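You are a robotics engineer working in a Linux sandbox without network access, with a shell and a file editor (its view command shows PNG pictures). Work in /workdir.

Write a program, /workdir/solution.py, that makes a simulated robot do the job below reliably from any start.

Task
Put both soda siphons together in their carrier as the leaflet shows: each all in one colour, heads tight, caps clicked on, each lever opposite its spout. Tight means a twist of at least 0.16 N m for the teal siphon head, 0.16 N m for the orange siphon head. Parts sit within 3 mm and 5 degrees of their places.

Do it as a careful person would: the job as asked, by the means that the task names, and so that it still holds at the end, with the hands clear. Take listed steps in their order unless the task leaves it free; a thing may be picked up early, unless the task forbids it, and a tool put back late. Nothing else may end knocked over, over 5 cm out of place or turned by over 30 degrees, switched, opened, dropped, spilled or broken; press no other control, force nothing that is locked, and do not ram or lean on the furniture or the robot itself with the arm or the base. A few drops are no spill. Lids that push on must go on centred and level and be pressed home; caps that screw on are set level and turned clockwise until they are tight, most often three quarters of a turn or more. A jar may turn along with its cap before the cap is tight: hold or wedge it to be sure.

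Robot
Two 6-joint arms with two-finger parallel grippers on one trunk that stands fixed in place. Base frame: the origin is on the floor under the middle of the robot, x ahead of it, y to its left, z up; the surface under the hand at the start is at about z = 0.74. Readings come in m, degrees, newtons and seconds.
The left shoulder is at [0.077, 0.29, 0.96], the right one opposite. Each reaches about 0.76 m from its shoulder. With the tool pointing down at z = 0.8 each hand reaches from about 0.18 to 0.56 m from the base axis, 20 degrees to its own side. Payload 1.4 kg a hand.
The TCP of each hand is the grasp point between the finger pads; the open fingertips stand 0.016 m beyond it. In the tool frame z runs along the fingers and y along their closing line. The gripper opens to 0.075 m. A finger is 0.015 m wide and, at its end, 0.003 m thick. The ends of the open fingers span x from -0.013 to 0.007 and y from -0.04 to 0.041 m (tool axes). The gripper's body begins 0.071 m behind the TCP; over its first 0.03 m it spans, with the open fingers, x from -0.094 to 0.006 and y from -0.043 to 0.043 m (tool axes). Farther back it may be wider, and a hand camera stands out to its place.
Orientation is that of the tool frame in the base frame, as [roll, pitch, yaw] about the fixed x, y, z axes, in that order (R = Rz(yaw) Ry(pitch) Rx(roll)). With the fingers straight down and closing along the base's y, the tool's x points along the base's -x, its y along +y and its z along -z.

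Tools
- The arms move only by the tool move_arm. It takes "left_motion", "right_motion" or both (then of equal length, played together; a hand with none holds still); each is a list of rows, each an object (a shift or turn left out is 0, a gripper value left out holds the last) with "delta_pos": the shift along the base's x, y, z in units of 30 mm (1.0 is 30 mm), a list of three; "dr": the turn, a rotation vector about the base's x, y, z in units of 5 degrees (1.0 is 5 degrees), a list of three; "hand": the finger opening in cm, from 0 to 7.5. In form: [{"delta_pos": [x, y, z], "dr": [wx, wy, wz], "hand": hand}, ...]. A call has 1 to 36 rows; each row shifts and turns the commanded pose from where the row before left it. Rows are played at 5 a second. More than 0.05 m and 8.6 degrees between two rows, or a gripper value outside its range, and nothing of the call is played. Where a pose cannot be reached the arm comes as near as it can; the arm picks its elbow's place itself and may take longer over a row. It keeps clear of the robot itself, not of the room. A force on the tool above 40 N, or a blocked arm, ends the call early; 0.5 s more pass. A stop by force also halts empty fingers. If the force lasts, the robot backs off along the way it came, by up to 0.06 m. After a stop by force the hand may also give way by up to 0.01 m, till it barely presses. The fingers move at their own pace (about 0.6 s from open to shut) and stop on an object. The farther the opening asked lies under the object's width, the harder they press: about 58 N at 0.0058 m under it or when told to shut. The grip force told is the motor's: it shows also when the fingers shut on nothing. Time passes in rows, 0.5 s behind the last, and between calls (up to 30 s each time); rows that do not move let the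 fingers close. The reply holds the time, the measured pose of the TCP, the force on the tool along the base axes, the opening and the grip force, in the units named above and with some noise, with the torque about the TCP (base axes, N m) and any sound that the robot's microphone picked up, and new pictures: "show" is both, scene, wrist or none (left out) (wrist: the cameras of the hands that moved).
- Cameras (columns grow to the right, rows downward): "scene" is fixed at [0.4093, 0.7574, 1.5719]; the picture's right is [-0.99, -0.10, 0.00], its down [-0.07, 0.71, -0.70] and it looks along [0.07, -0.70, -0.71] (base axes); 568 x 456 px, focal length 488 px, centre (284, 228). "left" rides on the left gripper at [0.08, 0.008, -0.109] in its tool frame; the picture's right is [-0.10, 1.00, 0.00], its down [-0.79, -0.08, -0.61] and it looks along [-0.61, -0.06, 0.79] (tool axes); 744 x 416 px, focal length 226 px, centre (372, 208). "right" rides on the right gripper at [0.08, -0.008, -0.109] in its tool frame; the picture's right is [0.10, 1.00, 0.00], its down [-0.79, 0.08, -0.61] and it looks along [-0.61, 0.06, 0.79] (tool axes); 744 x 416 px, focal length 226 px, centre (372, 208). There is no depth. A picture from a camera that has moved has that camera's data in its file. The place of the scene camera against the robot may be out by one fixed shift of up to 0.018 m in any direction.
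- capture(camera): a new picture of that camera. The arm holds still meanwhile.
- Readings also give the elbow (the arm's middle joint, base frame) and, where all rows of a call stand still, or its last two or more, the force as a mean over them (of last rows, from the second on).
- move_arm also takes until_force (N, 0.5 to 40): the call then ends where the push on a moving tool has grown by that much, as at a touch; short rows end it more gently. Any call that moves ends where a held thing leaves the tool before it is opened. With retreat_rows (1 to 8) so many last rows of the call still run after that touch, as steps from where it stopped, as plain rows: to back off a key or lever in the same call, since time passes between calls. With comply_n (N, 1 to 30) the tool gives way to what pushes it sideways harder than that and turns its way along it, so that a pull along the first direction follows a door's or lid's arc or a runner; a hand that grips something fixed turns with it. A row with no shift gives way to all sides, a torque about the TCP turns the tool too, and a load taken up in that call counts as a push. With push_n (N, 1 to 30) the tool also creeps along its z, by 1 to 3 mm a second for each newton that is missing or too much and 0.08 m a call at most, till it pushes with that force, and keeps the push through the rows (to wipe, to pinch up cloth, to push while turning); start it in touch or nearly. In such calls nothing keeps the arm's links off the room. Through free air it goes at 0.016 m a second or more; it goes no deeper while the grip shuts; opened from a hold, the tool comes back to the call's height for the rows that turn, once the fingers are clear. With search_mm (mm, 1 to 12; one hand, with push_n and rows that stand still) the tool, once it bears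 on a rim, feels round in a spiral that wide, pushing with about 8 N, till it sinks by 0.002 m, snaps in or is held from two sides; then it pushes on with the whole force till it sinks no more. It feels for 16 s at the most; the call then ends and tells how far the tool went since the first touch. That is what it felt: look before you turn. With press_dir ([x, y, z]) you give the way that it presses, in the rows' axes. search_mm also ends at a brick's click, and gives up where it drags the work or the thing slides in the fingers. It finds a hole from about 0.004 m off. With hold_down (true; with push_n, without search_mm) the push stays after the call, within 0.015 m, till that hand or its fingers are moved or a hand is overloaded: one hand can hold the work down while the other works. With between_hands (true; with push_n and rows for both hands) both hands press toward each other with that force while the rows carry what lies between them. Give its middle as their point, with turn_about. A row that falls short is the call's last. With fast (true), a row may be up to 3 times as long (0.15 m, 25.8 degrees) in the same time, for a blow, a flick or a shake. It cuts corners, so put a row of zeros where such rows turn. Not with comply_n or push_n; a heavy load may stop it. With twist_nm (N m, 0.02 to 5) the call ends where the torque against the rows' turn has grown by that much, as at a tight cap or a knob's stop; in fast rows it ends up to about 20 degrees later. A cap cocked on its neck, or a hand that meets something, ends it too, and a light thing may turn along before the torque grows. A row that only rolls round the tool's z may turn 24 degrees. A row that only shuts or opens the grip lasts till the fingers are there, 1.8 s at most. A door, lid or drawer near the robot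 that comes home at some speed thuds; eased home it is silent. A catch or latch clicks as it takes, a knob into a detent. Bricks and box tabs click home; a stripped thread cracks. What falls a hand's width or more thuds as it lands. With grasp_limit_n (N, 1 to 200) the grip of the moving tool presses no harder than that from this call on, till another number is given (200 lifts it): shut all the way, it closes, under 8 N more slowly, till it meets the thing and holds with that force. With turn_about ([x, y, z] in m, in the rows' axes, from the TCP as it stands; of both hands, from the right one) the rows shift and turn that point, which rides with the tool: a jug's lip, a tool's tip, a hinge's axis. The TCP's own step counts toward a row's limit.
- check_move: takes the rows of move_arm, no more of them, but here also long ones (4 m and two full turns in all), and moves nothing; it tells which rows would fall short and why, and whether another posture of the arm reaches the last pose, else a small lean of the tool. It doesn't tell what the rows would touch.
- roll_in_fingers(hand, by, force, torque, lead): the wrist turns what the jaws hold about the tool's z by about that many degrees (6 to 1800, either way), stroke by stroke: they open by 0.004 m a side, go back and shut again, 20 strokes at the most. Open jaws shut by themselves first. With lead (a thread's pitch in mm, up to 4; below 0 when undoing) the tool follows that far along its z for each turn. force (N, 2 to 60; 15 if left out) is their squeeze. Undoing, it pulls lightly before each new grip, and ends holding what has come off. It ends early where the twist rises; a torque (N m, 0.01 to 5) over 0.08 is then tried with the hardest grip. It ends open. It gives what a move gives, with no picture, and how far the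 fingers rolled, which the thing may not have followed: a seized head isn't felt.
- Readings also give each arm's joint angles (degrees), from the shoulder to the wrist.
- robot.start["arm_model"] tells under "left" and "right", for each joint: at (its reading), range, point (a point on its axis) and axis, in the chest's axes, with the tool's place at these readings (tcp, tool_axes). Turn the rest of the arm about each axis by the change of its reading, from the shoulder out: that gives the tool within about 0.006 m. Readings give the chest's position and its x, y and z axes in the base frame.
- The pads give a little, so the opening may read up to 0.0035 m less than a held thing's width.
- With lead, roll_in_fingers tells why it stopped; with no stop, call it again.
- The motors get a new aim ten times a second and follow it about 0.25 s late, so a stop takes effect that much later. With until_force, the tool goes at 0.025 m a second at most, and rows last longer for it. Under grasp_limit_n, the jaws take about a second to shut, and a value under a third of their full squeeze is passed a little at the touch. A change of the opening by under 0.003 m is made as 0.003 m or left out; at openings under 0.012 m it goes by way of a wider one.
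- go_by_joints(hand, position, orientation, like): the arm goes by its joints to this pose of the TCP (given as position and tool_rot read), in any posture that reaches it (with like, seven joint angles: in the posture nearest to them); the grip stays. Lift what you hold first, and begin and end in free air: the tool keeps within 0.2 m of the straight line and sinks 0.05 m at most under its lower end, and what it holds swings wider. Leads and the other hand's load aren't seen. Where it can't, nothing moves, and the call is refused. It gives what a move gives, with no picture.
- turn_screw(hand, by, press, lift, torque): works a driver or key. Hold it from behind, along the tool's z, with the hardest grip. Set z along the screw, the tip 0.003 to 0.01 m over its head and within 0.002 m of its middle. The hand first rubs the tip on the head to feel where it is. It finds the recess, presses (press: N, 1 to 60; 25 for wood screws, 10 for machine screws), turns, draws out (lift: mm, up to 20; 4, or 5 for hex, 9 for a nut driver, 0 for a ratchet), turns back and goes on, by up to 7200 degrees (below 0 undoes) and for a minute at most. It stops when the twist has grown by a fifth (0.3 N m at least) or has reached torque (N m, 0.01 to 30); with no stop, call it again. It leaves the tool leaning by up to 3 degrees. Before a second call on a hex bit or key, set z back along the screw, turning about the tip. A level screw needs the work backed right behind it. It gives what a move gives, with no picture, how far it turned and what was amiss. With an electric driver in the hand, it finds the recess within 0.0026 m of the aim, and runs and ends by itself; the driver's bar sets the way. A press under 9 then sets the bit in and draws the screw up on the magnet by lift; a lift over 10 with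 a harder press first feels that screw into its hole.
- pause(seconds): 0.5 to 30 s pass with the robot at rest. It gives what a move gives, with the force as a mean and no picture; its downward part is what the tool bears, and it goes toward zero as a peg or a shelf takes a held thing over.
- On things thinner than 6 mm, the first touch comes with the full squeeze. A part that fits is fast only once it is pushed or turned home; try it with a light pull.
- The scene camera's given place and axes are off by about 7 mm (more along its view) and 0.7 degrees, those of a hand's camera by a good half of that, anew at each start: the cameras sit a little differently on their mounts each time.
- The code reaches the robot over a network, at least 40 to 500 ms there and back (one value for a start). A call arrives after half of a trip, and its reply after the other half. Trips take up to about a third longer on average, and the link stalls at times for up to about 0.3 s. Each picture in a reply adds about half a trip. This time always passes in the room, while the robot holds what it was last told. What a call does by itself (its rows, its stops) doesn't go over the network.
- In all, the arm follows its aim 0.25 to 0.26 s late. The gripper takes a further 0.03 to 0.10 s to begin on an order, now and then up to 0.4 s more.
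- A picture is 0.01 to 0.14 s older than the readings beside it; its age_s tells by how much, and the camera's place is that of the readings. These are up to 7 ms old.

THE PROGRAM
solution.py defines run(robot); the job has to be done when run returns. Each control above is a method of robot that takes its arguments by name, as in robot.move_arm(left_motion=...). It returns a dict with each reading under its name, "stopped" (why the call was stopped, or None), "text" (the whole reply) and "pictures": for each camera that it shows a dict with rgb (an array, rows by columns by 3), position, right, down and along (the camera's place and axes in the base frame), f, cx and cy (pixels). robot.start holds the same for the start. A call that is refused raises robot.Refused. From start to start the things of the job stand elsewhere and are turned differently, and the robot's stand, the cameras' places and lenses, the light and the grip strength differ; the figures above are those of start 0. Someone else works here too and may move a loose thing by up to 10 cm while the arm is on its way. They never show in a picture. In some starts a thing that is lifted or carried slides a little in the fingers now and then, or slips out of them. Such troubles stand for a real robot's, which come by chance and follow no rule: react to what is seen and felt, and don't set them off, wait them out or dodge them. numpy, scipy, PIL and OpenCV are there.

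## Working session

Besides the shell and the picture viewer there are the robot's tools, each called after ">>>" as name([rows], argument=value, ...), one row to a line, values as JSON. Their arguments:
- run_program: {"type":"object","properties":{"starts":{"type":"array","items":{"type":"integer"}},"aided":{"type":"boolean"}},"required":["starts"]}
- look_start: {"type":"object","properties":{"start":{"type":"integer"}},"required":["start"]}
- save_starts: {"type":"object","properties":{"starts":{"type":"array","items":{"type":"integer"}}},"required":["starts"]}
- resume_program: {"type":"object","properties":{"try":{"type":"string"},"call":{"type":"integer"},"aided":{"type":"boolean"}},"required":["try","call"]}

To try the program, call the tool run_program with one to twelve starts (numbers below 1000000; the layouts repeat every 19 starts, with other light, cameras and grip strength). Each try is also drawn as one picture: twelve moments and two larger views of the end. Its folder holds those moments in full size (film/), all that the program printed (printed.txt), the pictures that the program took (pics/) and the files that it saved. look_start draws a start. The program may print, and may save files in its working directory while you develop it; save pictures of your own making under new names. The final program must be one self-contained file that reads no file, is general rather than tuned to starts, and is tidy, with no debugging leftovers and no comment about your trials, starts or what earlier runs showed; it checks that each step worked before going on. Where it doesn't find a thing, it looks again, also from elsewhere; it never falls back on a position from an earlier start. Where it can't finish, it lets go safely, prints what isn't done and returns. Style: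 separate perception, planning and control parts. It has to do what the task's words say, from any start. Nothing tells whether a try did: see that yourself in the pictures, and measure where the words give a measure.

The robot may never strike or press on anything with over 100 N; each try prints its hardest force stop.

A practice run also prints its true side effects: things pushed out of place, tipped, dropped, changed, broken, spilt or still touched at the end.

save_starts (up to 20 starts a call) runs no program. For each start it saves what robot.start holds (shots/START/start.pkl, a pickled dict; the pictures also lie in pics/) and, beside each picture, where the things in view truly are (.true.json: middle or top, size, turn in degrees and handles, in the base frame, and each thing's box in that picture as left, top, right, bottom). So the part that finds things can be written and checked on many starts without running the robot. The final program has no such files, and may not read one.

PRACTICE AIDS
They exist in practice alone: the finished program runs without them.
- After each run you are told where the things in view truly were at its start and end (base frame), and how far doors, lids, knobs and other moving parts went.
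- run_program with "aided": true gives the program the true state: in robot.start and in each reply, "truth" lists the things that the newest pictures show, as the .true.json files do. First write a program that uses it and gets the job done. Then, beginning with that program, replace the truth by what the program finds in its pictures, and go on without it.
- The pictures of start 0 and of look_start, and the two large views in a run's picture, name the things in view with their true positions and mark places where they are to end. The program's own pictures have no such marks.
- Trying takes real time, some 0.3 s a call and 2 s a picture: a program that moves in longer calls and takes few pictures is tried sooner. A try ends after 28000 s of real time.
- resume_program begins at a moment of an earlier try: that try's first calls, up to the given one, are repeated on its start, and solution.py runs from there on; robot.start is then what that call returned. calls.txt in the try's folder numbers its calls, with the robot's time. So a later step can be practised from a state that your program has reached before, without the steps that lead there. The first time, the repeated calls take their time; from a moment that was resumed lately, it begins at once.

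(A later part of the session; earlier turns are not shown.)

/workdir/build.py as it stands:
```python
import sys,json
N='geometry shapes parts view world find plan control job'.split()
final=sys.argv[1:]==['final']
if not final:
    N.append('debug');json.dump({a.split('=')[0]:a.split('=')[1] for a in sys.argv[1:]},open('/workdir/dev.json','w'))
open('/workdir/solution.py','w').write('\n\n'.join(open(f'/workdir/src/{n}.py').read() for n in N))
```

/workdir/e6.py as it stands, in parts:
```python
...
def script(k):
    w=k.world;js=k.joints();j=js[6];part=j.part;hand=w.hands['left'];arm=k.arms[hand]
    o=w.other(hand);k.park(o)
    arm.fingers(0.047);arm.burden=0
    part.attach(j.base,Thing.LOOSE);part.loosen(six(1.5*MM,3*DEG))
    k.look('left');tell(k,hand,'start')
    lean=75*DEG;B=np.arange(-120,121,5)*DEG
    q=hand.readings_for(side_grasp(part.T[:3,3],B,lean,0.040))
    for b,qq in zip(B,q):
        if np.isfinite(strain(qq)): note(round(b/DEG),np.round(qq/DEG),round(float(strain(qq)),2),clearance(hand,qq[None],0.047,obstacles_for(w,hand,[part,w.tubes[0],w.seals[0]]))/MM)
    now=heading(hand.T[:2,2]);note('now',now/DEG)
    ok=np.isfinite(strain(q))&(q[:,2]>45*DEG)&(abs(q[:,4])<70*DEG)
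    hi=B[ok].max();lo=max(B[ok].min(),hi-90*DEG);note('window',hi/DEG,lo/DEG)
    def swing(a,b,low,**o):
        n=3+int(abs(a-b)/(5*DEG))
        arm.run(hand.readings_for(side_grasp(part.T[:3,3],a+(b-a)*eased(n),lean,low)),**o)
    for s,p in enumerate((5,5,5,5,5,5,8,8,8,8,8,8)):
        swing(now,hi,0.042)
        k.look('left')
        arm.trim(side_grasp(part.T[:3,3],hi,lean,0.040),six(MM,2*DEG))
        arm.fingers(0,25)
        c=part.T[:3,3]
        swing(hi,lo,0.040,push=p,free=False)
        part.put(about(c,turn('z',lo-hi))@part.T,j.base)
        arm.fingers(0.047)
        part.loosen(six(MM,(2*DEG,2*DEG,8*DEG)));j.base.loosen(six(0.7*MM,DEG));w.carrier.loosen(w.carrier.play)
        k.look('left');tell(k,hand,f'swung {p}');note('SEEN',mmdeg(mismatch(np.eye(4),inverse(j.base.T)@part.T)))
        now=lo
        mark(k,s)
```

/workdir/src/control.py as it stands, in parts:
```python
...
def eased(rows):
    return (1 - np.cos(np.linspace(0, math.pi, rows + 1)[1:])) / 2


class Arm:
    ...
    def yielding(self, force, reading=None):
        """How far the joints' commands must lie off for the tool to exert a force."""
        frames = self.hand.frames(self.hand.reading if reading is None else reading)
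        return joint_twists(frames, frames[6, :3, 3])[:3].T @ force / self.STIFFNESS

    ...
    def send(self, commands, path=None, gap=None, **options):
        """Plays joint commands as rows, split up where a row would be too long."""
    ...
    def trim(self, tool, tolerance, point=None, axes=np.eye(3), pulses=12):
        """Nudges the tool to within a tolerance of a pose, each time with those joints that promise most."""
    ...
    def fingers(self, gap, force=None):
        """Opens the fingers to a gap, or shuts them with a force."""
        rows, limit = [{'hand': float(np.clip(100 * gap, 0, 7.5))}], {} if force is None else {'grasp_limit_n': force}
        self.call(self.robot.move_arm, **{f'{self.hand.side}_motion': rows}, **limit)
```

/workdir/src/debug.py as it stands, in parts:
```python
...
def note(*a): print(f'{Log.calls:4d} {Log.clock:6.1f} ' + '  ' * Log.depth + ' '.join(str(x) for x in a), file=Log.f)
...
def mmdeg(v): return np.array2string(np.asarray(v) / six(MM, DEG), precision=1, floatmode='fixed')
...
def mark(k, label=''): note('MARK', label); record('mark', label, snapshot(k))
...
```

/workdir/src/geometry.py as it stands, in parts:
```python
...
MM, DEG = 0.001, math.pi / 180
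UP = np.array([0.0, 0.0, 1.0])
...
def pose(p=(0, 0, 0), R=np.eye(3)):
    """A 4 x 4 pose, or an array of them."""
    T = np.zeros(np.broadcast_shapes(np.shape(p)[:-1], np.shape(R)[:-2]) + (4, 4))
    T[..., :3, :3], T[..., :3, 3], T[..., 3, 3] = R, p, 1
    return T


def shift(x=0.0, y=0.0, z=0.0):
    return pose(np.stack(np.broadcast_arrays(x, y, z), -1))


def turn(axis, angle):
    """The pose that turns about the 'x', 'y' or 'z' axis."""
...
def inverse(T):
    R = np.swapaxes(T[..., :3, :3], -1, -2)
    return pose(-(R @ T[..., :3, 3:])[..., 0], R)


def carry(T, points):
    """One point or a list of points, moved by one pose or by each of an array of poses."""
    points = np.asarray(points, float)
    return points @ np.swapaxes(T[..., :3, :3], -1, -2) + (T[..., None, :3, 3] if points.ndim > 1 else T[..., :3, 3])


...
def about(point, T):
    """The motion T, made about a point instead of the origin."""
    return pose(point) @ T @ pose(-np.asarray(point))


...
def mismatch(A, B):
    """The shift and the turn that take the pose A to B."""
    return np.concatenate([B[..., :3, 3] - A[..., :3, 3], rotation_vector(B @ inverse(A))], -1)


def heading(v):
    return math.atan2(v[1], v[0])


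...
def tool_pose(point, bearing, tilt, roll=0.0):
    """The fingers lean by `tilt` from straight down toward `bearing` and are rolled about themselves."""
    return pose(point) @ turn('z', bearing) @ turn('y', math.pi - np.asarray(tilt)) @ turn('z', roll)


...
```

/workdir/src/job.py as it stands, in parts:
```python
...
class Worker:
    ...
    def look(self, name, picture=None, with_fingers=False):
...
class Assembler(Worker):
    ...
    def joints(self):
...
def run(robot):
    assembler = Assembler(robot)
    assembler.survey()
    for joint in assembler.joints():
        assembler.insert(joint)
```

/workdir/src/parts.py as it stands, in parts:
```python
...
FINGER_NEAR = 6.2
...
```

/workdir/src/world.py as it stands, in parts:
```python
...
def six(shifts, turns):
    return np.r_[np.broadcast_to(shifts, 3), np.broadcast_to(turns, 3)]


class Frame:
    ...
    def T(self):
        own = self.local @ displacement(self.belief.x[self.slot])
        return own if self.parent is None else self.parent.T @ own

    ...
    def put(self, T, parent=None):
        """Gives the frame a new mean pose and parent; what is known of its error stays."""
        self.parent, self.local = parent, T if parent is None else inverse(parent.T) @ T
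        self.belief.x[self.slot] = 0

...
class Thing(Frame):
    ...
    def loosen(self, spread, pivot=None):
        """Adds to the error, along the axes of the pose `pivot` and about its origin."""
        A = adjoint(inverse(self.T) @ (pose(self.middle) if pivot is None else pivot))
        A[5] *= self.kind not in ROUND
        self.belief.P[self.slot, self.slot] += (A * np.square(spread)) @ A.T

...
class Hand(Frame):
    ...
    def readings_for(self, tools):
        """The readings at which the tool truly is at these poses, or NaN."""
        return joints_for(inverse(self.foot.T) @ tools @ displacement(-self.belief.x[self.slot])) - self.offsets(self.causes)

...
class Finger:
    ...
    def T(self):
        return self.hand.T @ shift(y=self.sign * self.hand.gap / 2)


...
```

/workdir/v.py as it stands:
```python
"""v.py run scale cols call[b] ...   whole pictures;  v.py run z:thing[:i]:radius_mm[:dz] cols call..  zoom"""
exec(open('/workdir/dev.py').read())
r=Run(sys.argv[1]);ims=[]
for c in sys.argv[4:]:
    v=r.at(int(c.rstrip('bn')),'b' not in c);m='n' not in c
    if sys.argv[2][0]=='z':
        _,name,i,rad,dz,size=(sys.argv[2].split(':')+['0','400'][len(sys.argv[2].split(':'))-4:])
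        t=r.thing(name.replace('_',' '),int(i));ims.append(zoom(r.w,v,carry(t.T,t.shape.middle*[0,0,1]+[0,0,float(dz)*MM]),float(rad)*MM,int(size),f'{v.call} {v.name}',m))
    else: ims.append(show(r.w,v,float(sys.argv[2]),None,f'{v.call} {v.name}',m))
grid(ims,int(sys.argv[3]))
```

```bash
cd /workdir && cut -c1-230 runs/018_start0/log.txt | grep -v "TEXT \[\]" | head -150
```

```text
 251  454.9 RESUMED 015_start0 251 snapshot of 251 [array([ 0.1,  0. ,  0. , -0. , -0. , -0. ]), array([ 0., -0.,  0., -0., -0., -0.])]
 251  454.9 park right
 252  463.0   run right 28 rows miss [-0.1 -0.5  0.3 -0.1  0.1  0. ] [-1.4  0.4  0.8 -0.1 -0.3 -0.0]
 253  464.0 fingers (0.047,) 46.8
 254  464.0 look left cam 0.1mm 0.02deg tbottle:209/96^1.1 obottle:257/98 wtube:51/99 thead:375/99^1.8 bpin:98/98
 254  464.0 STATE start head (119.0, 0, 0.906) bottle ([0.551, 0.081, 0.829], -91.0, 0) carrier ([0.55, 0.02, 0.762], -90.0)
 254  464.0 -95 [ -6.  59.  40.  74. -76. -83.] 2.41 [27.75]
 254  464.0 -90 [ -7.  46.  65.  44. -75. -64.] 1.34 [31.3]
 254  464.0 -85 [ -7.  39.  79.  22. -72. -49.] 1.1 [32.54]
 254  464.0 -80 [ -7.  35.  89.   6. -69. -37.] 0.84 [32.53]
 254  464.0 -75 [ -8.  31.  96.  -6. -64. -29.] 0.65 [32.53]
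 254  464.0 -70 [ -9.  29. 102. -14. -59. -23.] 0.55 [32.63]
 254  464.0 -65 [-10.  26. 106. -20. -54. -18.] 0.46 [32.62]
 254  464.0 -60 [-11.  24. 110. -25. -48. -14.] 0.37 [32.61]
 254  464.0 -55 [-12.  23. 114. -29. -43. -11.] 0.28 [32.6]
 254  464.0 -50 [-14.  21. 116. -32. -36.  -8.] 0.21 [32.59]
 254  464.0 -45 [-15.  20. 119. -34. -30.  -6.] 0.14 [32.57]
 254  464.0 -40 [-17.  19. 120. -36. -23.  -3.] 0.09 [32.56]
 254  464.0 -35 [-19.  18. 122. -37. -17.  -1.] 0.04 [32.67]
 254  464.0 -30 [-21.  17. 123. -38. -10.   1.] 0.02 [32.65]
 254  464.0 -25 [-23.  17. 123. -38.  -3.   3.] 0.0 [32.64]
 254  464.0 -20 [-25.  17. 123. -38.   4.   4.] 0.0 [32.62]
 254  464.0 -15 [-27.  17. 122. -37.  11.   6.] 0.02 [32.61]
 254  464.0 -10 [-29.  18. 121. -36.  17.   8.] 0.05 [32.72]
 254  464.0 -5 [-31.  19. 119. -34.  24.  11.] 0.09 [32.71]
 254  464.0 0 [-33.  20. 117. -32.  30.  13.] 0.14 [32.69]
 254  464.0 5 [-35.  22. 115. -29.  37.  16.] 0.21 [32.68]
 254  464.0 10 [-36.  23. 112. -26.  43.  19.] 0.28 [32.67]
 254  464.0 15 [-37.  25. 108. -21.  48.  22.] 0.36 [32.78]
 254  464.0 20 [-38.  27. 104. -15.  54.  27.] 0.45 [32.77]
 254  464.0 25 [-39.  30.  98.  -8.  59.  32.] 0.54 [32.76]
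 254  464.0 30 [-40.  33.  92.   2.  63.  39.] 0.63 [32.75]
 254  464.0 35 [-40.  37.  83.  15.  67.  49.] 0.76 [32.74]
 254  464.0 40 [-41.  42.  72.  33.  70.  61.] 0.95 [32.02]
 254  464.0 45 [-41.  51.  55.  57.  72.  77.] 1.1 [29.76]
 254  464.0 now -30.129333484297952
 254  464.0 window 35.0 -55.0
 255  469.2 run left 16 rows miss [ 0.3 -0.1 -0.3 -0.6 -0.4 -0.6] [ 2.9  0.3  3.4 -0.4 -0.3 -0.1]
 256  469.2 look left cam 0.8mm 0.21deg obottle:233/95^1.2 thead:378/87^1.6 MISSED:teal bottle
 261  474.8 trim 5 calls [-5.0  2.7 -4.7  0.7  0.1  0.2] -> [-1.0  0.1 -0.2  0.3 -1.1  0.0] True
 262  476.2 fingers (0, 25) 33.6
 263  481.8 run left 21 rows miss [ 0.1  0.2 -0.4  0.6 -0.8  0. ] [-0.7 -0.6 -0.1 -0.2  0.4 -0.6]
 264  482.8 fingers (0.047,) 46.8
 265  482.8 look left cam 0.3mm 0.16deg tbottle:212/98^2.4 obottle:189/87^1.3 bstand:129/99 wtube:192/99^1.0 thead:373/98^5.3 bpin:76/98
 265  482.8 STATE swung 5 head (28.0, 0, 0.905) bottle ([0.549, 0.083, 0.829], -98.0, 0) carrier ([0.55, 0.02, 0.762], -90.0)
 265  482.8 SEEN [ -0.3  -0.6 154.4  -2.2  -0.5 -68.4]
 265  482.8 MARK 0
 266  488.8 run left 21 rows miss [ 0.2  0.   0.  -0.2 -0.4 -0.3] [ 1.3  0.9 -0.7 -0.1  0.2 -0.2]
 267  488.8 look left cam 0.8mm 0.03deg thead:353/87^2.2 MISSED:teal bottle MISSED:orange bottle
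 268  490.3 trim 1 calls [-2.8  1.7 -1.1  0.3 -0.3  0.4] -> [-0.5 -0.8 -0.1 -0.6 -1.0  0.2] True
 269  491.7 fingers (0, 25) 33.6
 270  497.3 run left 21 rows miss [ 0.1  0.1 -0.3  0.3 -0.6 -0. ] [-0.3 -0.5  0.6 -0.1  0.1 -0.5]
 271  498.3 fingers (0.047,) 46.8
 272  498.3 look left cam 0.5mm 0.26deg tbottle:204/98^1.9 obottle:196/88^2.3 bstand:132/99^2.1 wtube:192/99^2.3 thead:364/99^2.4 bpin:76/98^2.8
 272  498.3 STATE swung 5 head (-62.0, 0, 0.905) bottle ([0.549, 0.083, 0.829], -100.0, 0) carrier ([0.55, 0.02, 0.762], -90.0)
 272  498.3 SEEN [  -0.9    1.8  153.6   -1.3    0.1 -151.7]
 272  498.3 MARK 1
 273  504.3 run left 21 rows miss [ 0.   0.  -0.1  0.3 -0.3  0. ] [ 0.0 -0.3 -0.6 -0.1  0.3 -0.2]
 274  504.3 look left cam 0.4mm 0.05deg thead:354/97 MISSED:teal bottle MISSED:orange bottle
 276  506.8 trim 2 calls [-1.5  1.9 -1.0  0.3 -0.2  0.6] -> [ 0.0 -0.6 -0.1  0.4 -0.3  0.0] True
 277  508.4 fingers (0, 25) 33.6
 278  514.1 run left 21 rows miss [-0.   0.1 -0.  -0.3 -0.3  0.1] [-0.4 -0.9 -0.2 -0.2 -0.0 -0.3]
 279  515.1 fingers (0.047,) 46.8
 280  515.1 look left cam 0.3mm 0.15deg tbottle:204/98 obottle:194/98 bstand:138/99 wtube:190/99^1.1 thead:353/99^1.3 bpin:72/98^1.4
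 280  515.1 STATE swung 5 head (-151.0, 0, 0.904) bottle ([0.549, 0.083, 0.829], -101.0, 0) carrier ([0.55, 0.02, 0.762], -90.0)
 280  515.1 SEEN [ -1.4   2.2 152.5   1.8   0.8 119.8]
 280  515.1 MARK 2
 281  521.0 run left 21 rows miss [ 0.  -0.4  0.6 -0.7 -0.2 -0.3] [-0.5  0.6  0.5 -0.2 -0.1 -0.2]
 282  521.0 look left cam 0.5mm 0.04deg thead:372/87 MISSED:teal bottle MISSED:orange bottle
 284  523.5 trim 2 calls [-0.5  0.0 -1.8  0.4  0.0  0.5] -> [ 0.2 -0.4  0.5  0.4 -0.8  0.8] True
 285  525.1 fingers (0, 25) 34.0
 286  530.7 run left 21 rows miss [ 0.1  0.3 -0.3  0.2 -0.4 -0.1] [ 0.7  0.1 -0.4 -0.0  0.1 -0.3]
 287  531.7 fingers (0.047,) 46.8
 288  531.7 look left cam 0.4mm 0.11deg tbottle:220/98 obottle:194/76 bstand:138/99 wtube:188/99 thead:352/99^1.3 bpin:74/98
 288  531.7 STATE swung 5 head (120.0, 0, 0.903) bottle ([0.549, 0.083, 0.829], -101.0, 0) carrier ([0.55, 0.02, 0.762], -90.0)
 288  531.7 SEEN [ -0.2   0.9 152.4  -0.8   0.3  32.7]
 288  531.7 MARK 3
 289  538.4 run left 21 rows miss [-0.   0.  -0.4  0.8 -0.   0.4] [-0.3 -0.2  0.7 -0.0  0.1  0.1]
 290  538.4 look left cam 0.5mm 0.04deg thead:360/97^1.1 MISSED:teal bottle MISSED:orange bottle
 293  541.8 trim 3 calls [-0.8  2.2 -2.6  0.3 -0.1  0.2] -> [-0.3  0.5 -0.7 -0.0  0.0  0.0] True
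 294  543.4 fingers (0, 25) 34.0
 295  549.0 run left 21 rows miss [ 0.1 -0.   0.1 -0.2 -0.3  0.3] [-0.3  0.2  0.7 -0.3  0.1 -0.1]
 296  550.0 fingers (0.047,) 46.8
 297  550.0 look left cam 0.3mm 0.11deg tbottle:212/97 obottle:200/98 bstand:138/99 wtube:190/99 thead:341/99^1.8 bpin:72/98
 297  550.0 STATE swung 5 head (30.0, 0, 0.902) bottle ([0.549, 0.083, 0.829], -102.0, 0) carrier ([0.55, 0.02, 0.762], -90.0)
 297  550.0 SEEN [ -0.6   1.3 151.7  -0.3   0.1 -53.7]
 297  550.0 MARK 4
 298  555.9 run left 21 rows miss [-0.  -0.1  0.5 -0.5 -0.1 -0.3] [-0.5  0.2 -0.7  0.1  0.0 -0.1]
 299  555.9 look left cam 0.4mm 0.03deg thead:370/97 MISSED:teal bottle MISSED:orange bottle
 299  555.9 trim 0 calls [-0.6  0.4 -0.6  0.2 -0.1  0.4] -> [-0.6  0.4 -0.6  0.2 -0.1  0.4] True
 300  558.4 fingers (0, 25) 34.0
 301  564.0 run left 21 rows miss [-0.   0.1 -0.1 -0.1 -0.2  0.4] [-0.3 -1.0  0.5 -0.3  0.3 -0.2]
 302  565.0 fingers (0.047,) 46.8
 303  565.0 look left cam 0.1mm 0.12deg tbottle:217/97 obottle:228/98 bstand:138/99 wtube:190/99^1.0 thead:372/99^2.2 bpin:72/98^1.3
 303  565.0 STATE swung 5 head (-60.0, 0, 0.902) bottle ([0.549, 0.083, 0.829], -102.0, 0) carrier ([0.55, 0.02, 0.762], -90.0)
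 303  565.0 SEEN [  -0.1    0.6  150.6   -0.9   -0.0 -150.0]
 303  565.0 MARK 5
 304  571.0 run left 21 rows miss [ 0.  -0.3  0.3 -0.1 -0.  -0.1] [-0.6  1.0  0.5  0.0  0.0 -0.0]
 305  571.0 look left cam 0.2mm 0.05deg thead:361/97 MISSED:teal bottle MISSED:orange bottle
 306  572.5 trim 1 calls [-0.4  0.5 -2.4  0.3 -0.0  0.4] -> [ 0.3 -0.2 -0.6  0.2 -0.3  0.2] True
 307  574.0 fingers (0, 25) 34.0
 308  579.7 run left 21 rows miss [ 0.1  0.1 -0.5  0.4 -0.3  0.2] [ 0.8 -0.1  1.0 -0.2  0.2 -0.2]
 309  581.1 fingers (0.047,) 46.8
 310  581.1 look left cam 0.4mm 0.15deg tbottle:215/98^1.2 obottle:221/97^1.2 bstand:140/99^1.3 wtube:189/99^1.2 thead:365/99^1.6 bpin:72/98^1.5
 310  581.1 STATE swung 8 head (-149.0, 0, 0.901) bottle ([0.549, 0.083, 0.829], -103.0, 0) carrier ([0.55, 0.02, 0.762], -90.0)
 310  581.1 SEEN [ -0.7   1.5 149.4   1.4   0.3 121.3]
 310  581.1 MARK 6
 311  587.0 run left 21 rows miss [ 0.  -0.  -0.2  0.9 -0.   0.5] [-0.7  0.5  0.1 -0.1  0.2  0.1]
 312  587.0 look left cam 1.0mm 0.04deg thead:370/96^1.6 MISSED:teal bottle MISSED:orange bottle
 313  588.5 trim 1 calls [-0.6 -1.1 -1.3  0.3 -0.3  0.1] -> [-0.1 -0.3  0.5  0.8 -0.6  0.3] True
 314  590.1 fingers (0, 25) 34.0
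 315  595.7 run left 21 rows miss [-0.2  0.3 -0.3 -0.2 -0.2  0.5] [ 0.3 -2.4  0.1 -0.4  0.2 -0.3]
 316  596.7 fingers (0.047,) 47.2
 317  596.7 look left cam 0.2mm 0.14deg tbottle:211/97^1.5 obottle:223/98^1.4 bstand:140/99 wtube:189/99 thead:342/99^1.5 bpin:72/98^1.2
 317  596.7 STATE swung 8 head (121.0, 0, 0.9) bottle ([0.549, 0.083, 0.829], -104.0, 0) carrier ([0.55, 0.02, 0.762], -90.0)
 317  596.7 SEEN [ -0.2   0.5 149.1  -0.2   0.6  34.9]
 317  596.7 MARK 7
 318  602.6 run left 21 rows miss [ 0.   0.1  0.2 -0.1  0.   0.1] [-0.2  0.6 -1.4  0.1  0.1  0.1]
 319  602.6 look left cam 0.9mm 0.04deg obottle:262/95^3.3 thead:351/97^1.4 MISSED:teal bottle
 320  604.1 trim 1 calls [-0.8  2.1  0.2  0.2 -0.2  0.4] -> [ 0.0  0.1 -0.4 -0.3 -0.2 -0.0] True
 321  605.5 fingers (0, 25) 34.0
 322  611.1 run left 21 rows miss [-0.   0.1 -0.2  0.2 -0.4 -0.2] [-0.4 -0.8  0.2  0.0 -0.1 -0.4]
 323  612.1 fingers (0.047,) 47.2
 324  612.1 look left cam 0.2mm 0.06deg tbottle:206/97 obottle:221/98 bstand:144/99 wtube:188/99 thead:365/98 bpin:74/98
 324  612.1 STATE swung 8 head (32.0, 0, 0.899) bottle ([0.549, 0.083, 0.829], -104.0, 0) carrier ([0.55, 0.02, 0.762], -90.0)
 324  612.1 SEEN [ -0.3   0.6 148.4  -0.6   0.5 -55.0]
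 324  612.1 MARK 8
 325  618.1 run left 21 rows miss [-0.1 -0.1  0.1  0.  -0.2 -0.2] [-0.4 -0.6  0.1  0.0  0.2 -0.2]
 326  618.1 look left cam 0.5mm 0.04deg obottle:264/95^1.1 thead:367/97 MISSED:teal bottle
 327  619.5 trim 1 calls [-0.2  2.2 -0.9  0.3 -0.3  0.6] -> [-0.1 -0.8  0.1  0.1 -0.7  0.2] True
 328  620.9 fingers (0, 25) 34.0
 329  626.5 run left 21 rows miss [-0.2  0.2 -0.3  0.2 -0.5 -0.2] [-0.4 -2.5 -0.1  0.0 -0.1 -0.7]
 330  627.5 fingers (0.047,) 47.2
 331  627.5 look left cam 0.3mm 0.12deg tbottle:211/97^1.3 obottle:224/98^1.5 bstand:150/99 wtube:188/99 thead:369/99 bpin:74/98^1.1
 331  627.5 STATE swung 8 head (-58.0, 0, 0.899) bottle ([0.548, 0.083, 0.829], -105.0, 0) carrier ([0.55, 0.02, 0.762], -90.0)
 331  627.5 SEEN [  -0.6    1.0  147.4   -1.0    0.4 -148.2]
 331  627.5 MARK 9
 332  633.4 run left 21 rows miss [-0.   0.  -0.1  0.3 -0.1  0. ] [-0.4 -0.2 -0.4  0.0  0.2 -0.1]
 333  633.4 look left cam 0.3mm 0.06deg obottle:275/96^1.1 thead:360/97 MISSED:teal bottle
 334  634.8 trim 1 calls [-0.9  1.8 -0.7  0.3 -0.3  0.6] -> [-0.1  0.1 -0.4 -0.1 -0.3  0.3] True
 335  636.4 fingers (0, 25) 34.0
 336  642.0 run left 21 rows miss [-0.1  0.1 -0.3  0.3 -0.2 -0.3] [ 0.1 -1.0  0.1  0.1 -0.1 -0.3]
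 337  643.0 fingers (0.047,) 47.2
 338  643.0 look left cam 0.1mm 0.09deg tbottle:202/98 obottle:226/98 bstand:152/99 wtube:186/99 thead:360/99 bpin:70/98
 338  643.0 STATE swung 8 head (-148.0, 0, 0.898) bottle ([0.548, 0.083, 0.829], -106.0, 0) carrier ([0.55, 0.02, 0.762], -90.0)
 338  643.0 SEEN [ -0.9   1.7 146.0   1.3  -0.4 124.6]
 338  643.0 MARK 10
 339  648.9 run left 21 rows miss [-0.   0.1 -0.4  0.7  0.1  0.6] [-0.1 -0.4  0.2 -0.2 -0.0  0.2]
 340  648.9 look left cam 0.6mm 0.05deg obottle:266/96^1.1 thead:355/86^1.1 MISSED:teal bottle
 341  650.4 trim 1 calls [-1.3  0.7 -1.5  0.5 -0.1  0.2] -> [-0.7 -0.6 -0.9  0.3 -0.3  0.1] True
```

```bash
cd /workdir && tail -8 runs/018_start0/log.txt | cut -c1-230; sed -i 's/hi-90\*DEG/hi-115*DEG/; s/enumerate((5,5,5,5,5,5,8,8,8,8,8,8))/enumerate((8,)*9)/; s/^    for b,qq in zip(B,q):/    for b,qq in []:/' e6.py && python3 build.py script=e6.py resume=018_start0:345 && python3 v.py 018 1.0 2 332b 339 2>&1 | tail -3; python3 v.py 018 1.0 2 333 338 340 345
```

```text
 341  650.4 trim 1 calls [-1.3  0.7 -1.5  0.5 -0.1  0.2] -> [-0.7 -0.6 -0.9  0.3 -0.3  0.1] True
 342  651.8 fingers (0, 25) 34.0
 343  657.4 run left 21 rows miss [-0.2  0.2 -0.3  0.  -0.   0.2] [ 0.4 -1.6  0.5 -0.1  0.1 -0.1]
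 344  658.4 fingers (0.047,) 47.2
 345  658.4 look left cam 0.3mm 0.16deg tbottle:207/97^1.2 obottle:207/87^1.2 bstand:152/99 wtube:188/99 thead:356/99 bpin:74/97^1.1
 345  658.4 STATE swung 8 head (123.0, 0, 0.897) bottle ([0.549, 0.083, 0.829], -108.0, 0) carrier ([0.55, 0.02, 0.762], -90.0)
 345  658.4 SEEN [ -0.7   1.2 145.8   0.3   0.5  37.6]
 345  658.4 MARK 11
```

View /workdir/v/a.png

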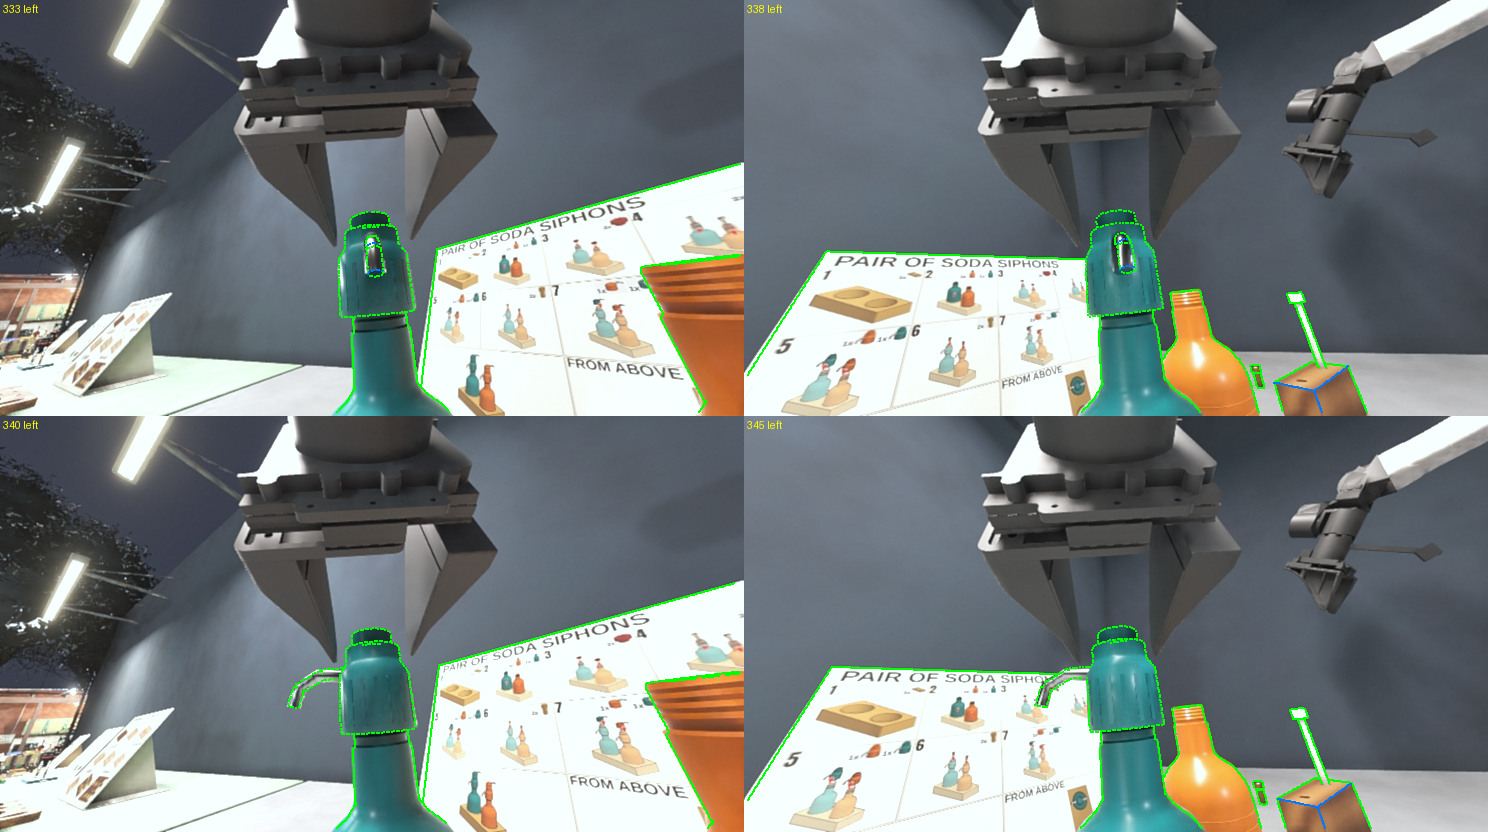

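>>> resume_program(try="018_start0", call=345, aided=true)

```text
start 0: the program ran to its end; ended at 828 s after 66 calls; force stops 0; side effects: none; picture: runs/019_start0/film.png
truly, at the start (base frame, m): teal siphon bottle middle [0.461, 0.403, 0.817], turned -59.0 degrees; rubber neck seal middle [0.484, 0.303, 0.747], turned 65.0 degrees; dip tube middle [0.479, -0.183, 0.819], turned -115.0 degrees; brass valve pin middle [0.449, 0.036, 0.756], turned 96.0 degrees; orange siphon bottle middle [0.564, 0.221, 0.817], turned 79.0 degrees; rubber neck seal middle [0.41, 0.047, 0.747], turned 91.0 degrees; dip tube middle [0.452, -0.241, 0.819], turned -115.0 degrees; brass valve pin middle [0.545, -0.345, 0.756], turned 4.0 degrees; teal siphon head middle [0.625, -0.257, 0.756], turned 91.0 degrees; teal lever cap middle [0.635, -0.171, 0.754], turned 176.0 degrees; orange siphon head middle [0.687, -0.354, 0.756], turned 22.0 degrees; orange lever cap middle [0.454, -0.34, 0.754], turned 94.0 degrees; siphon carrier middle [0.55, 0.02, 0.762], turned -90.0 degrees; tube stand middle [0.466, -0.212, 0.769], turned -115.0 degrees
truly, at the end (base frame, m): teal siphon bottle middle [0.551, 0.083, 0.829], turned -36.0 degrees; brass valve pin middle [0.449, 0.036, 0.756], turned 96.0 degrees; orange siphon bottle middle [0.551, -0.042, 0.829], turned 48.0 degrees; rubber neck seal middle [0.41, 0.047, 0.747], turned 91.0 degrees; dip tube middle [0.452, -0.24, 0.819], turned -115.0 degrees; brass valve pin middle [0.545, -0.345, 0.756], turned 4.0 degrees; teal siphon head middle [0.548, 0.098, 0.925], turned -170.0 degrees; teal lever cap middle [0.635, -0.171, 0.754], turned 176.0 degrees; orange siphon head middle [0.687, -0.354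, 0.756], turned 22.0 degrees; orange lever cap middle [0.454, -0.34, 0.754], turned 94.0 degrees; siphon carrier middle [0.55, 0.02, 0.762], turned -90.0 degrees; soda siphon leaflet middle [0.845, -0.022, 0.873], turned -110.0 degrees; tube stand middle [0.466, -0.211, 0.769], turned -115.0 degrees

411 calls, 828 s, real 365 s, cpu 18 s, 386 MB
```

```bash
cd /workdir && cut -c1-230 runs/019_start0/log.txt | grep -E "STATE|SEEN|run left|TEXT|fingers \(0,"; python3 v.py 019 z:teal_head:0:55:-15:460 3 352n 367n 411n 352 367 411
```

```text
 347  660.3 STATE start head (123.0, 0, 0.897) bottle ([0.549, 0.083, 0.829], -108.0, 0) carrier ([0.55, 0.02, 0.762], -90.0)
 348  665.9 run left 20 rows miss [-0.   0.3 -0.4  0.1  0.   0.1] [ 0.7 -0.8 -0.7 -0.0 -0.0  0.0]
 351  668.8 fingers (0, 25) 34.0
 352  675.4 run left 26 rows miss [-0.  -0.1 -0.2 -0.5 -0.2  0.7] [ 0.7 -0.8  2.7 -0.3 -0.1 -0.0]
 354  676.4 STATE swung 8 head (9.0, 0, 0.897) bottle ([0.551, 0.083, 0.829], 142.0, 0) carrier ([0.55, 0.02, 0.762], -90.0)
 354  676.4 SEEN [ -0.4   1.2 146.0  -0.4  -0.2 -73.5]
 355  683.6 run left 26 rows miss [ 0.  -0.2  0.1 -0.2  0.  -0.3] [-0.0  0.4  1.1  0.1 -0.0 -0.1]
 358  687.2 fingers (0, 25) 31.6
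 359  693.8 run left 26 rows miss [-0.   0.  -0.  -0.2 -0.7  0.3] [-1.2 -1.1  1.4 -0.5  0.2 -0.4]
 361  694.8 STATE swung 8 head (-103.0, 0, 0.897) bottle ([0.551, 0.083, 0.829], 30.0, 0) carrier ([0.55, 0.02, 0.762], -90.0)
 361  694.8 SEEN [ -0.4   0.6 146.5  -0.1   0.7 166.6]
 362  702.1 run left 26 rows miss [-0.1  0.2 -1.1  0.6  0.4  0.1] [ 1.4 -1.6  3.9  0.0 -0.4  0.2]
 365  705.8 fingers (0, 25) 34.0
 366  712.5 run left 26 rows miss [ 0.1  0.  -0.   0.2 -0.6  0.1] [-1.2  0.2  0.7 -0.3  0.3 -0.3]
 368  713.5 STATE swung 8 head (145.0, 0, 0.897) bottle ([0.551, 0.083, 0.829], -81.0, 0) carrier ([0.55, 0.02, 0.762], -90.0)
 368  713.5 SEEN [ -0.4   2.5 145.9   2.6  -1.1  54.3]
 369  721.0 run left 26 rows miss [-0.1  0.1  0.3 -0.3  0.  -0. ] [-0.9 -0.7 -2.6  0.1  0.1 -0.1]
 372  725.1 fingers (0, 25) 31.6
 373  731.7 run left 26 rows miss [-0.1 -0.2  0.4 -0.6 -0.5  0.4] [-1.6 -1.3  1.1 -0.4 -0.0 -0.4]
 375  732.7 STATE swung 8 head (32.0, 0, 0.897) bottle ([0.551, 0.083, 0.829], 166.0, 0) carrier ([0.55, 0.02, 0.762], -90.0)
 375  732.7 SEEN [ -0.3   1.7 145.9   0.7   1.0 -59.5]
 376  740.5 run left 26 rows miss [-0.  -0.2  0.3 -0.3 -0.2 -0.4] [-0.4 -0.1  0.1  0.0  0.1 -0.3]
 379  743.8 fingers (0, 25) 34.0
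 380  750.5 run left 26 rows miss [-0.1 -0.2  0.1 -0.1 -0.3  0.2] [-1.3 -0.8  1.6 -0.2  0.0 -0.2]
 382  751.5 STATE swung 8 head (-81.0, 0, 0.897) bottle ([0.551, 0.083, 0.829], 53.0, 0) carrier ([0.55, 0.02, 0.762], -90.0)
 382  751.5 SEEN [  -0.5    4.3  146.0   -0.2    3.2 -169.1]
 383  759.0 run left 26 rows miss [-0.1 -0.  -0.1  0.5 -0.1  0.2] [-0.7 -0.5  0.2  0.0  0.2 -0.1]
 386  762.5 fingers (0, 25) 31.6
 387  769.1 run left 26 rows miss [-0.2 -0.1  0.  -0.3 -0.4  0.2] [-0.8 -1.9  1.9 -0.3 -0.2 -0.4]
 389  770.1 STATE swung 8 head (167.0, 0, 0.897) bottle ([0.551, 0.083, 0.829], -59.0, 0) carrier ([0.55, 0.02, 0.762], -90.0)
 389  770.1 SEEN [ -1.0   1.8 147.3  -1.2   0.8  76.5]
 390  777.8 run left 26 rows miss [ 0.   0.2 -0.1 -0.   0.1  0.1] [ 0.5  0.2 -1.3  0.1 -0.0  0.1]
 393  781.1 fingers (0, 25) 34.0
 394  787.8 run left 26 rows miss [ 0.1 -0.1 -0.1  0.6 -0.4 -0. ] [-1.3  0.3  1.5 -0.2  0.3 -0.2]
 396  789.2 STATE swung 8 head (55.0, 0, 0.897) bottle ([0.551, 0.083, 0.829], -170.0, 0) carrier ([0.55, 0.02, 0.762], -90.0)
 396  789.2 SEEN [ -0.8   1.8 146.8   0.5   0.2 -37.4]
 397  796.7 run left 26 rows miss [-0.  -0.2  0.4 -0.1 -0.4  0.1] [-0.8 -0.5 -1.0 -0.3  0.2 -0.3]
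 400  800.3 fingers (0, 25) 31.6
 401  807.0 run left 26 rows miss [-0.1 -0.2  0.3 -0.5 -0.2  0.4] [-1.1 -1.1  1.3 -0.3  0.0 -0.2]
 403  808.0 STATE swung 8 head (-57.0, 0, 0.897) bottle ([0.551, 0.083, 0.829], 78.0, 0) carrier ([0.55, 0.02, 0.762], -90.0)
 403  808.0 SEEN [  -1.0    1.4  147.4   -0.5   -0.6 -147.8]
 404  815.5 run left 26 rows miss [-0.1  0.1  0.  -0.3  0.6 -0.1] [-0.3 -0.1  0.6  0.3 -0.3  0.2]
 408  820.0 fingers (0, 25) 34.0
 409  826.6 run left 26 rows miss [-0.2 -0.1  0.  -0.3 -0.4  0.2] [-1.0 -2.1  1.6 -0.3 -0.1 -0.4]
 411  827.6 STATE swung 8 head (-170.0, 0, 0.897) bottle ([0.551, 0.083, 0.829], -36.0, 0) carrier ([0.55, 0.02, 0.762], -90.0)
 411  827.6 SEEN [ -1.0   4.8 147.3   1.8  -2.4 102.5]
```

View /workdir/v/a.png

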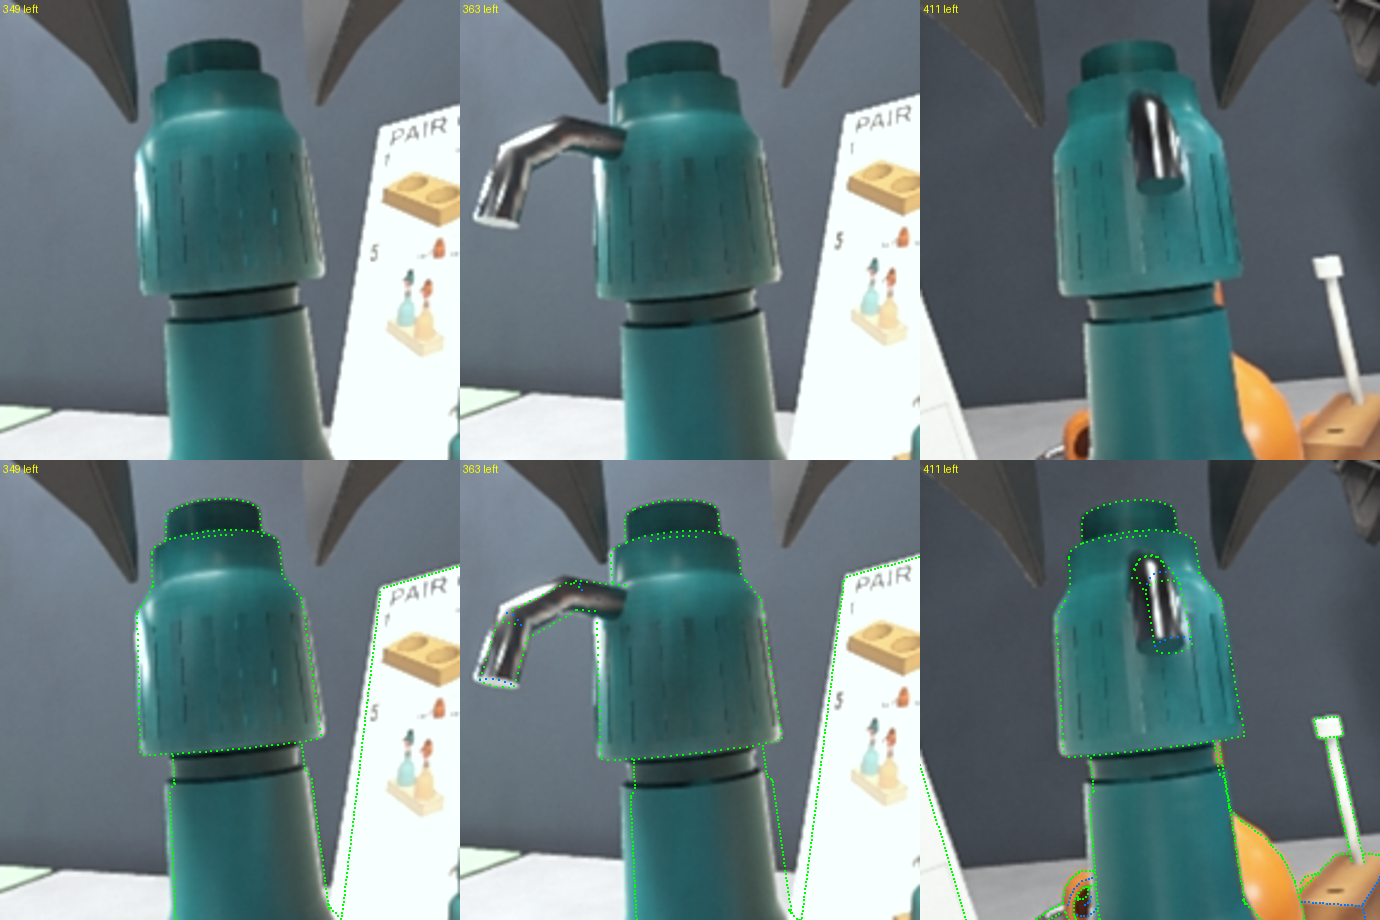

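```bash
cd /workdir && cat > e7.py <<'EOF'
def tell(k,hand,label=''):
    tr={t['name']:t for t in k.robot.truth}
    h,b,c=(tr.get(n) for n in('teal siphon head','teal siphon bottle','siphon carrier'))
    note('STATE',label,'rel',h and b and (h['yaw']-b['yaw'])%360,'head',h and (h['yaw'],h['tilt'],h['foot_top_z'][0]),'bottle',b and (b['centre'],b['yaw'],b['tilt']),'carrier',c and (c['centre'],c['yaw']))
def side_grasp(axis,bearing,lean,low):
    G=tool_pose((0,0,0),0,lean)@shift(MM,0,-0.009)
    z=carry(G,np.array([(FINGER_NEAR,0,16)])*MM)[0,2]
    return pose(axis)@turn('z',bearing)@shift(z=low-z)@G
def script(k):
    w=k.world;js=k.joints();j=js[6];part=j.part;hand=w.hands['left'];arm=k.arms[hand]
    lean=75*DEG;now=heading(hand.T[:2,2]);hi,lo=15*DEG,-60*DEG
    def path(a,b,low): 
        n=3+int(abs(a-b)/(5*DEG));return hand.readings_for(side_grasp(part.T[:3,3],a+(b-a)*eased(n),lean,low))
    def steady(p,**o):
        B=np.linspace(hi,lo,26);Q=hand.readings_for(side_grasp(part.T[:3,3],B,lean,0.040));out=[]
        way=np.sign(np.gradient(Q,axis=0))*(abs(np.gradient(Q,axis=0))>0.03*DEG)
        C=[q+arm.slack+wy*(arm.leads[0]-arm.leads[1])/2+arm.yielding(-p*min(1,(i+1)/3)*UP,q) for i,(q,wy) in enumerate(zip(Q,way))]
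        try:
            for s in range(5):
                r=arm.send(C[1+5*s:6+5*s],Q[1+5*s:6+5*s],**o)
                note('   F',r['left_wrist_force'],'M',r['left_wrist_torque'],'lag',(arm.command-hand.reading)/DEG)
        except Setback as e: note('stopped',e)
        arm.send([hand.reading+arm.slack],[hand.reading])
    for s,(p,grip,o) in enumerate(((0,0,{}),(0,0,dict(twist_nm=0.05)),(0,40,{}),(8,40,{}),(14,40,{}),(20,40,{}),(20,40,dict(twist_nm=0.16)),(26,50,{}))):
        arm.run(path(now,hi,0.042))
        k.look('left')
        arm.trim(side_grasp(part.T[:3,3],hi,lean,0.040 if grip else 0.043),six(MM,2*DEG))
        if grip: arm.fingers(0,grip)
        c=part.T[:3,3];note('SWING',p,grip,o)
        steady(p,**o)
        now=heading(hand.T[:2,2])
        if grip:
            part.put(about(c,turn('z',now-hi))@part.T,j.base)
            arm.fingers(0.047)
        part.loosen(six(MM,(2*DEG,2*DEG,8*DEG)));j.base.loosen(six(0.7*MM,0.2*DEG));w.carrier.loosen(w.carrier.play)
        k.look('left');tell(k,hand,f'swung {p}');note('SEEN',mmdeg(mismatch(np.eye(4),inverse(j.base.T)@part.T)))
        mark(k,s)
EOF
python3 build.py script=e7.py resume=019_start0:411
```

```text
(no output)
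```

>>> resume_program(try="019_start0", call=411, aided=true)

```text
start 0: the program ran to its end; ended at 958 s after 89 calls; force stops 0; side effects: none; picture: runs/020_start0/film.png
truly, at the start (base frame, m): teal siphon bottle middle [0.461, 0.403, 0.817], turned -59.0 degrees; rubber neck seal middle [0.484, 0.303, 0.747], turned 65.0 degrees; dip tube middle [0.479, -0.183, 0.819], turned -115.0 degrees; brass valve pin middle [0.449, 0.036, 0.756], turned 96.0 degrees; orange siphon bottle middle [0.564, 0.221, 0.817], turned 79.0 degrees; rubber neck seal middle [0.41, 0.047, 0.747], turned 91.0 degrees; dip tube middle [0.452, -0.241, 0.819], turned -115.0 degrees; brass valve pin middle [0.545, -0.345, 0.756], turned 4.0 degrees; teal siphon head middle [0.625, -0.257, 0.756], turned 91.0 degrees; teal lever cap middle [0.635, -0.171, 0.754], turned 176.0 degrees; orange siphon head middle [0.687, -0.354, 0.756], turned 22.0 degrees; orange lever cap middle [0.454, -0.34, 0.754], turned 94.0 degrees; siphon carrier middle [0.55, 0.02, 0.762], turned -90.0 degrees; tube stand middle [0.466, -0.212, 0.769], turned -115.0 degrees
truly, at the end (base frame, m): teal siphon bottle middle [0.549, 0.083, 0.829], turned 129.0 degrees; brass valve pin middle [0.449, 0.036, 0.756], turned 96.0 degrees; orange siphon bottle middle [0.551, -0.042, 0.829], turned 48.0 degrees; rubber neck seal middle [0.41, 0.047, 0.747], turned 91.0 degrees; dip tube middle [0.452, -0.24, 0.819], turned -115.0 degrees; brass valve pin middle [0.545, -0.345, 0.756], turned 4.0 degrees; teal siphon head middle [0.544, 0.069, 0.925], turned -21.0 degrees; teal lever cap middle [0.635, -0.171, 0.754], turned 176.0 degrees; orange siphon head middle [0.687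, -0.354, 0.756], turned 22.0 degrees; orange lever cap middle [0.454, -0.34, 0.754], turned 94.0 degrees; siphon carrier middle [0.55, 0.02, 0.762], turned -90.0 degrees; soda siphon leaflet middle [0.845, -0.022, 0.873], turned -110.0 degrees; tube stand middle [0.466, -0.211, 0.769], turned -115.0 degrees

500 calls, 958 s, real 234 s, cpu 13 s, 388 MB
```

```bash
cd /workdir; cut -c1-200 runs/020_start0/log.txt | grep -E "STATE|SWING|  F |TEXT|fingers \(0,|stopped|Error"
```

```text
 414  836.0 SWING 0 0 {}
 415  837.6    F [5.1, -4.9, -1.9] M [0.03, 0.05, 0.07] lag [ 0.54 -2.18  1.35 -1.44 -1.66 -0.67]
 416  839.2    F [4.8, -3.4, -1.5] M [0.03, 0.13, 0.06] lag [ 0.61 -2.05  1.25 -1.41 -1.73 -0.71]
 417  840.8    F [-4.5, 0.6, -1.0] M [-0.07, -0.08, 0.09] lag [ 0.75  0.39 -0.44  0.5  -2.08 -0.58]
 418  842.4    F [-5.7, 0.7, 0.9] M [-0.03, -0.07, 0.03] lag [ 0.66  0.86 -0.79  1.06 -2.02 -0.69]
 419  844.0    F [-6.7, 0.7, 1.3] M [0.01, -0.07, 0.1] lag [ 0.59  1.16 -0.71  1.08 -1.84 -0.77]
 421  844.8 STATE swung 0 rel 225.0 head (-170.0, 0, 0.897) bottle ([0.551, 0.083, 0.829], -35.0, 0) carrier ([0.55, 0.02, 0.762], -90.0)
 425  852.9 SWING 0 0 {'twist_nm': 0.05}
 426  855.3    F [4.7, -3.5, -1.7] M [0.06, 0.08, 0.06] lag [ 0.57 -1.98  1.29 -1.72 -1.52 -0.57]
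 427  857.0    F [5.3, -2.9, -1.7] M [0.03, 0.1, 0.1] lag [ 0.6  -1.91  1.38 -1.73 -1.28 -0.67]
 428  858.6    F [-4.8, 1.1, -0.1] M [-0.04, -0.06, 0.08] lag [ 0.62  0.33 -0.81  0.85 -1.67 -0.37]
 429  860.2    F [-5.7, 0.6, 1.2] M [-0.04, -0.05, 0.08] lag [ 0.73  0.9  -0.84  1.09 -2.09 -0.29]
 430  861.8    F [-7.3, 0.0, 0.6] M [0.01, -0.07, 0.05] lag [ 0.64  0.86 -0.76  1.49 -1.87 -0.86]
 432  862.6 STATE swung 0 rel 225.0 head (-170.0, 0, 0.897) bottle ([0.551, 0.083, 0.829], -35.0, 0) carrier ([0.55, 0.02, 0.762], -90.0)
 435  870.0 fingers (0, 40) 33.6
 435  870.0 SWING 0 40 {}
 436  871.6    F [4.1, -4.9, -0.2] M [0.0, 0.17, 0.04] lag [ 0.81 -1.7   1.52 -1.39 -1.84 -0.73]
 437  873.2    F [4.9, -4.6, 0.9] M [0.03, 0.21, 0.04] lag [ 0.79 -1.8   1.38 -0.95 -1.75 -0.82]
 438  874.9    F [-4.0, 0.9, -0.2] M [-0.13, -0.09, 0.08] lag [ 0.74  0.54 -0.26  1.   -1.24 -0.77]
 439  876.5    F [-6.6, 0.0, 0.9] M [-0.17, -0.1, 0.08] lag [ 0.8   0.77 -0.74  1.42 -1.58 -1.13]
 440  878.1    F [-7.6, -0.6, 0.7] M [-0.14, 0.0, 0.08] lag [ 0.78  0.83 -0.47  0.96 -1.33 -1.1 ]
 443  879.9 STATE swung 0 rel 225.0 head (116.0, 0, 0.897) bottle ([0.551, 0.083, 0.829], -109.0, 0) carrier ([0.55, 0.02, 0.762], -90.0)
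 449  890.2 fingers (0, 40) 33.2
 449  890.2 SWING 8 40 {}
 450  892.0    F [1.5, -3.7, 7.4] M [0.21, 0.06, 0.2] lag [ 1.01  1.24  3.46  6.93 -2.81 -0.54]
 451  893.6    F [1.9, -3.1, 6.1] M [0.17, -0.01, 0.19] lag [ 1.04  1.37  3.28  8.19 -2.15 -0.29]
 452  895.2    F [-4.2, -0.4, 7.4] M [-0.05, -0.17, 0.21] lag [ 1.07  3.3   2.54  9.37 -1.92 -0.61]
 453  896.8    F [-5.4, 0.0, 8.6] M [0.0, -0.13, 0.22] lag [ 0.82  3.52  1.87  9.15 -0.9  -0.81]
 454  898.4    F [-5.4, 0.6, 7.6] M [-0.11, -0.11, 0.14] lag [ 0.8   3.63  1.12  8.56  0.24 -0.77]
 457  900.4 STATE swung 8 rel 225.0 head (42.0, 0, 0.897) bottle ([0.551, 0.083, 0.829], 177.0, 0) carrier ([0.55, 0.02, 0.762], -90.0)
 462  910.5 fingers (0, 40) 31.6
 462  910.5 SWING 14 40 {}
 463  913.0   TEXT ['stopped in row 7 (left hand): the arm was blocked; the commanded pose is now the measured one']
 463  913.0 stopped stopped in row 7 (left hand): the arm was blocked; the commanded pose is now the measured one
 466  914.8 STATE swung 14 rel 220.0 head (21.0, 0, 0.897) bottle ([0.549, 0.083, 0.829], 161.0, 0) carrier ([0.55, 0.02, 0.762], -90.0)
 474  925.6 fingers (0, 40) 33.6
 474  925.6 SWING 20 40 {}
 475  928.4   TEXT ['stopped in row 8 (left hand): the arm was blocked; the commanded pose is now the measured one']
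 475  928.4 stopped stopped in row 8 (left hand): the arm was blocked; the commanded pose is now the measured one
 478  930.2 STATE swung 20 rel 217.0 head (8.0, 0, 0.897) bottle ([0.549, 0.082, 0.829], 151.0, 0) carrier ([0.55, 0.02, 0.762], -90.0)
 486  940.5 fingers (0, 40) 33.6
 486  940.5 SWING 20 40 {'twist_nm': 0.16}
 487  943.4   TEXT ['stopped in row 8 (left hand): the arm was blocked; the commanded pose is now the measured one']
 487  943.4 stopped stopped in row 8 (left hand): the arm was blocked; the commanded pose is now the measured one
 490  945.2 STATE swung 20 rel 217.0 head (-6.0, 0, 0.897) bottle ([0.55, 0.083, 0.829], 137.0, 0) carrier ([0.55, 0.02, 0.762], -90.0)
 496  953.1 fingers (0, 50) 31.2
 496  953.1 SWING 26 50 {}
 497  956.0   TEXT ['stopped in row 9 (left hand): the arm was blocked; the commanded pose is now the measured one']
 497  956.0 stopped stopped in row 9 (left hand): the arm was blocked; the commanded pose is now the measured one
 500  957.8 STATE swung 26 rel 210.0 head (-21.0, 0, 0.897) bottle ([0.549, 0.083, 0.829], 129.0, 0) carrier ([0.55, 0.02, 0.762], -90.0)
```

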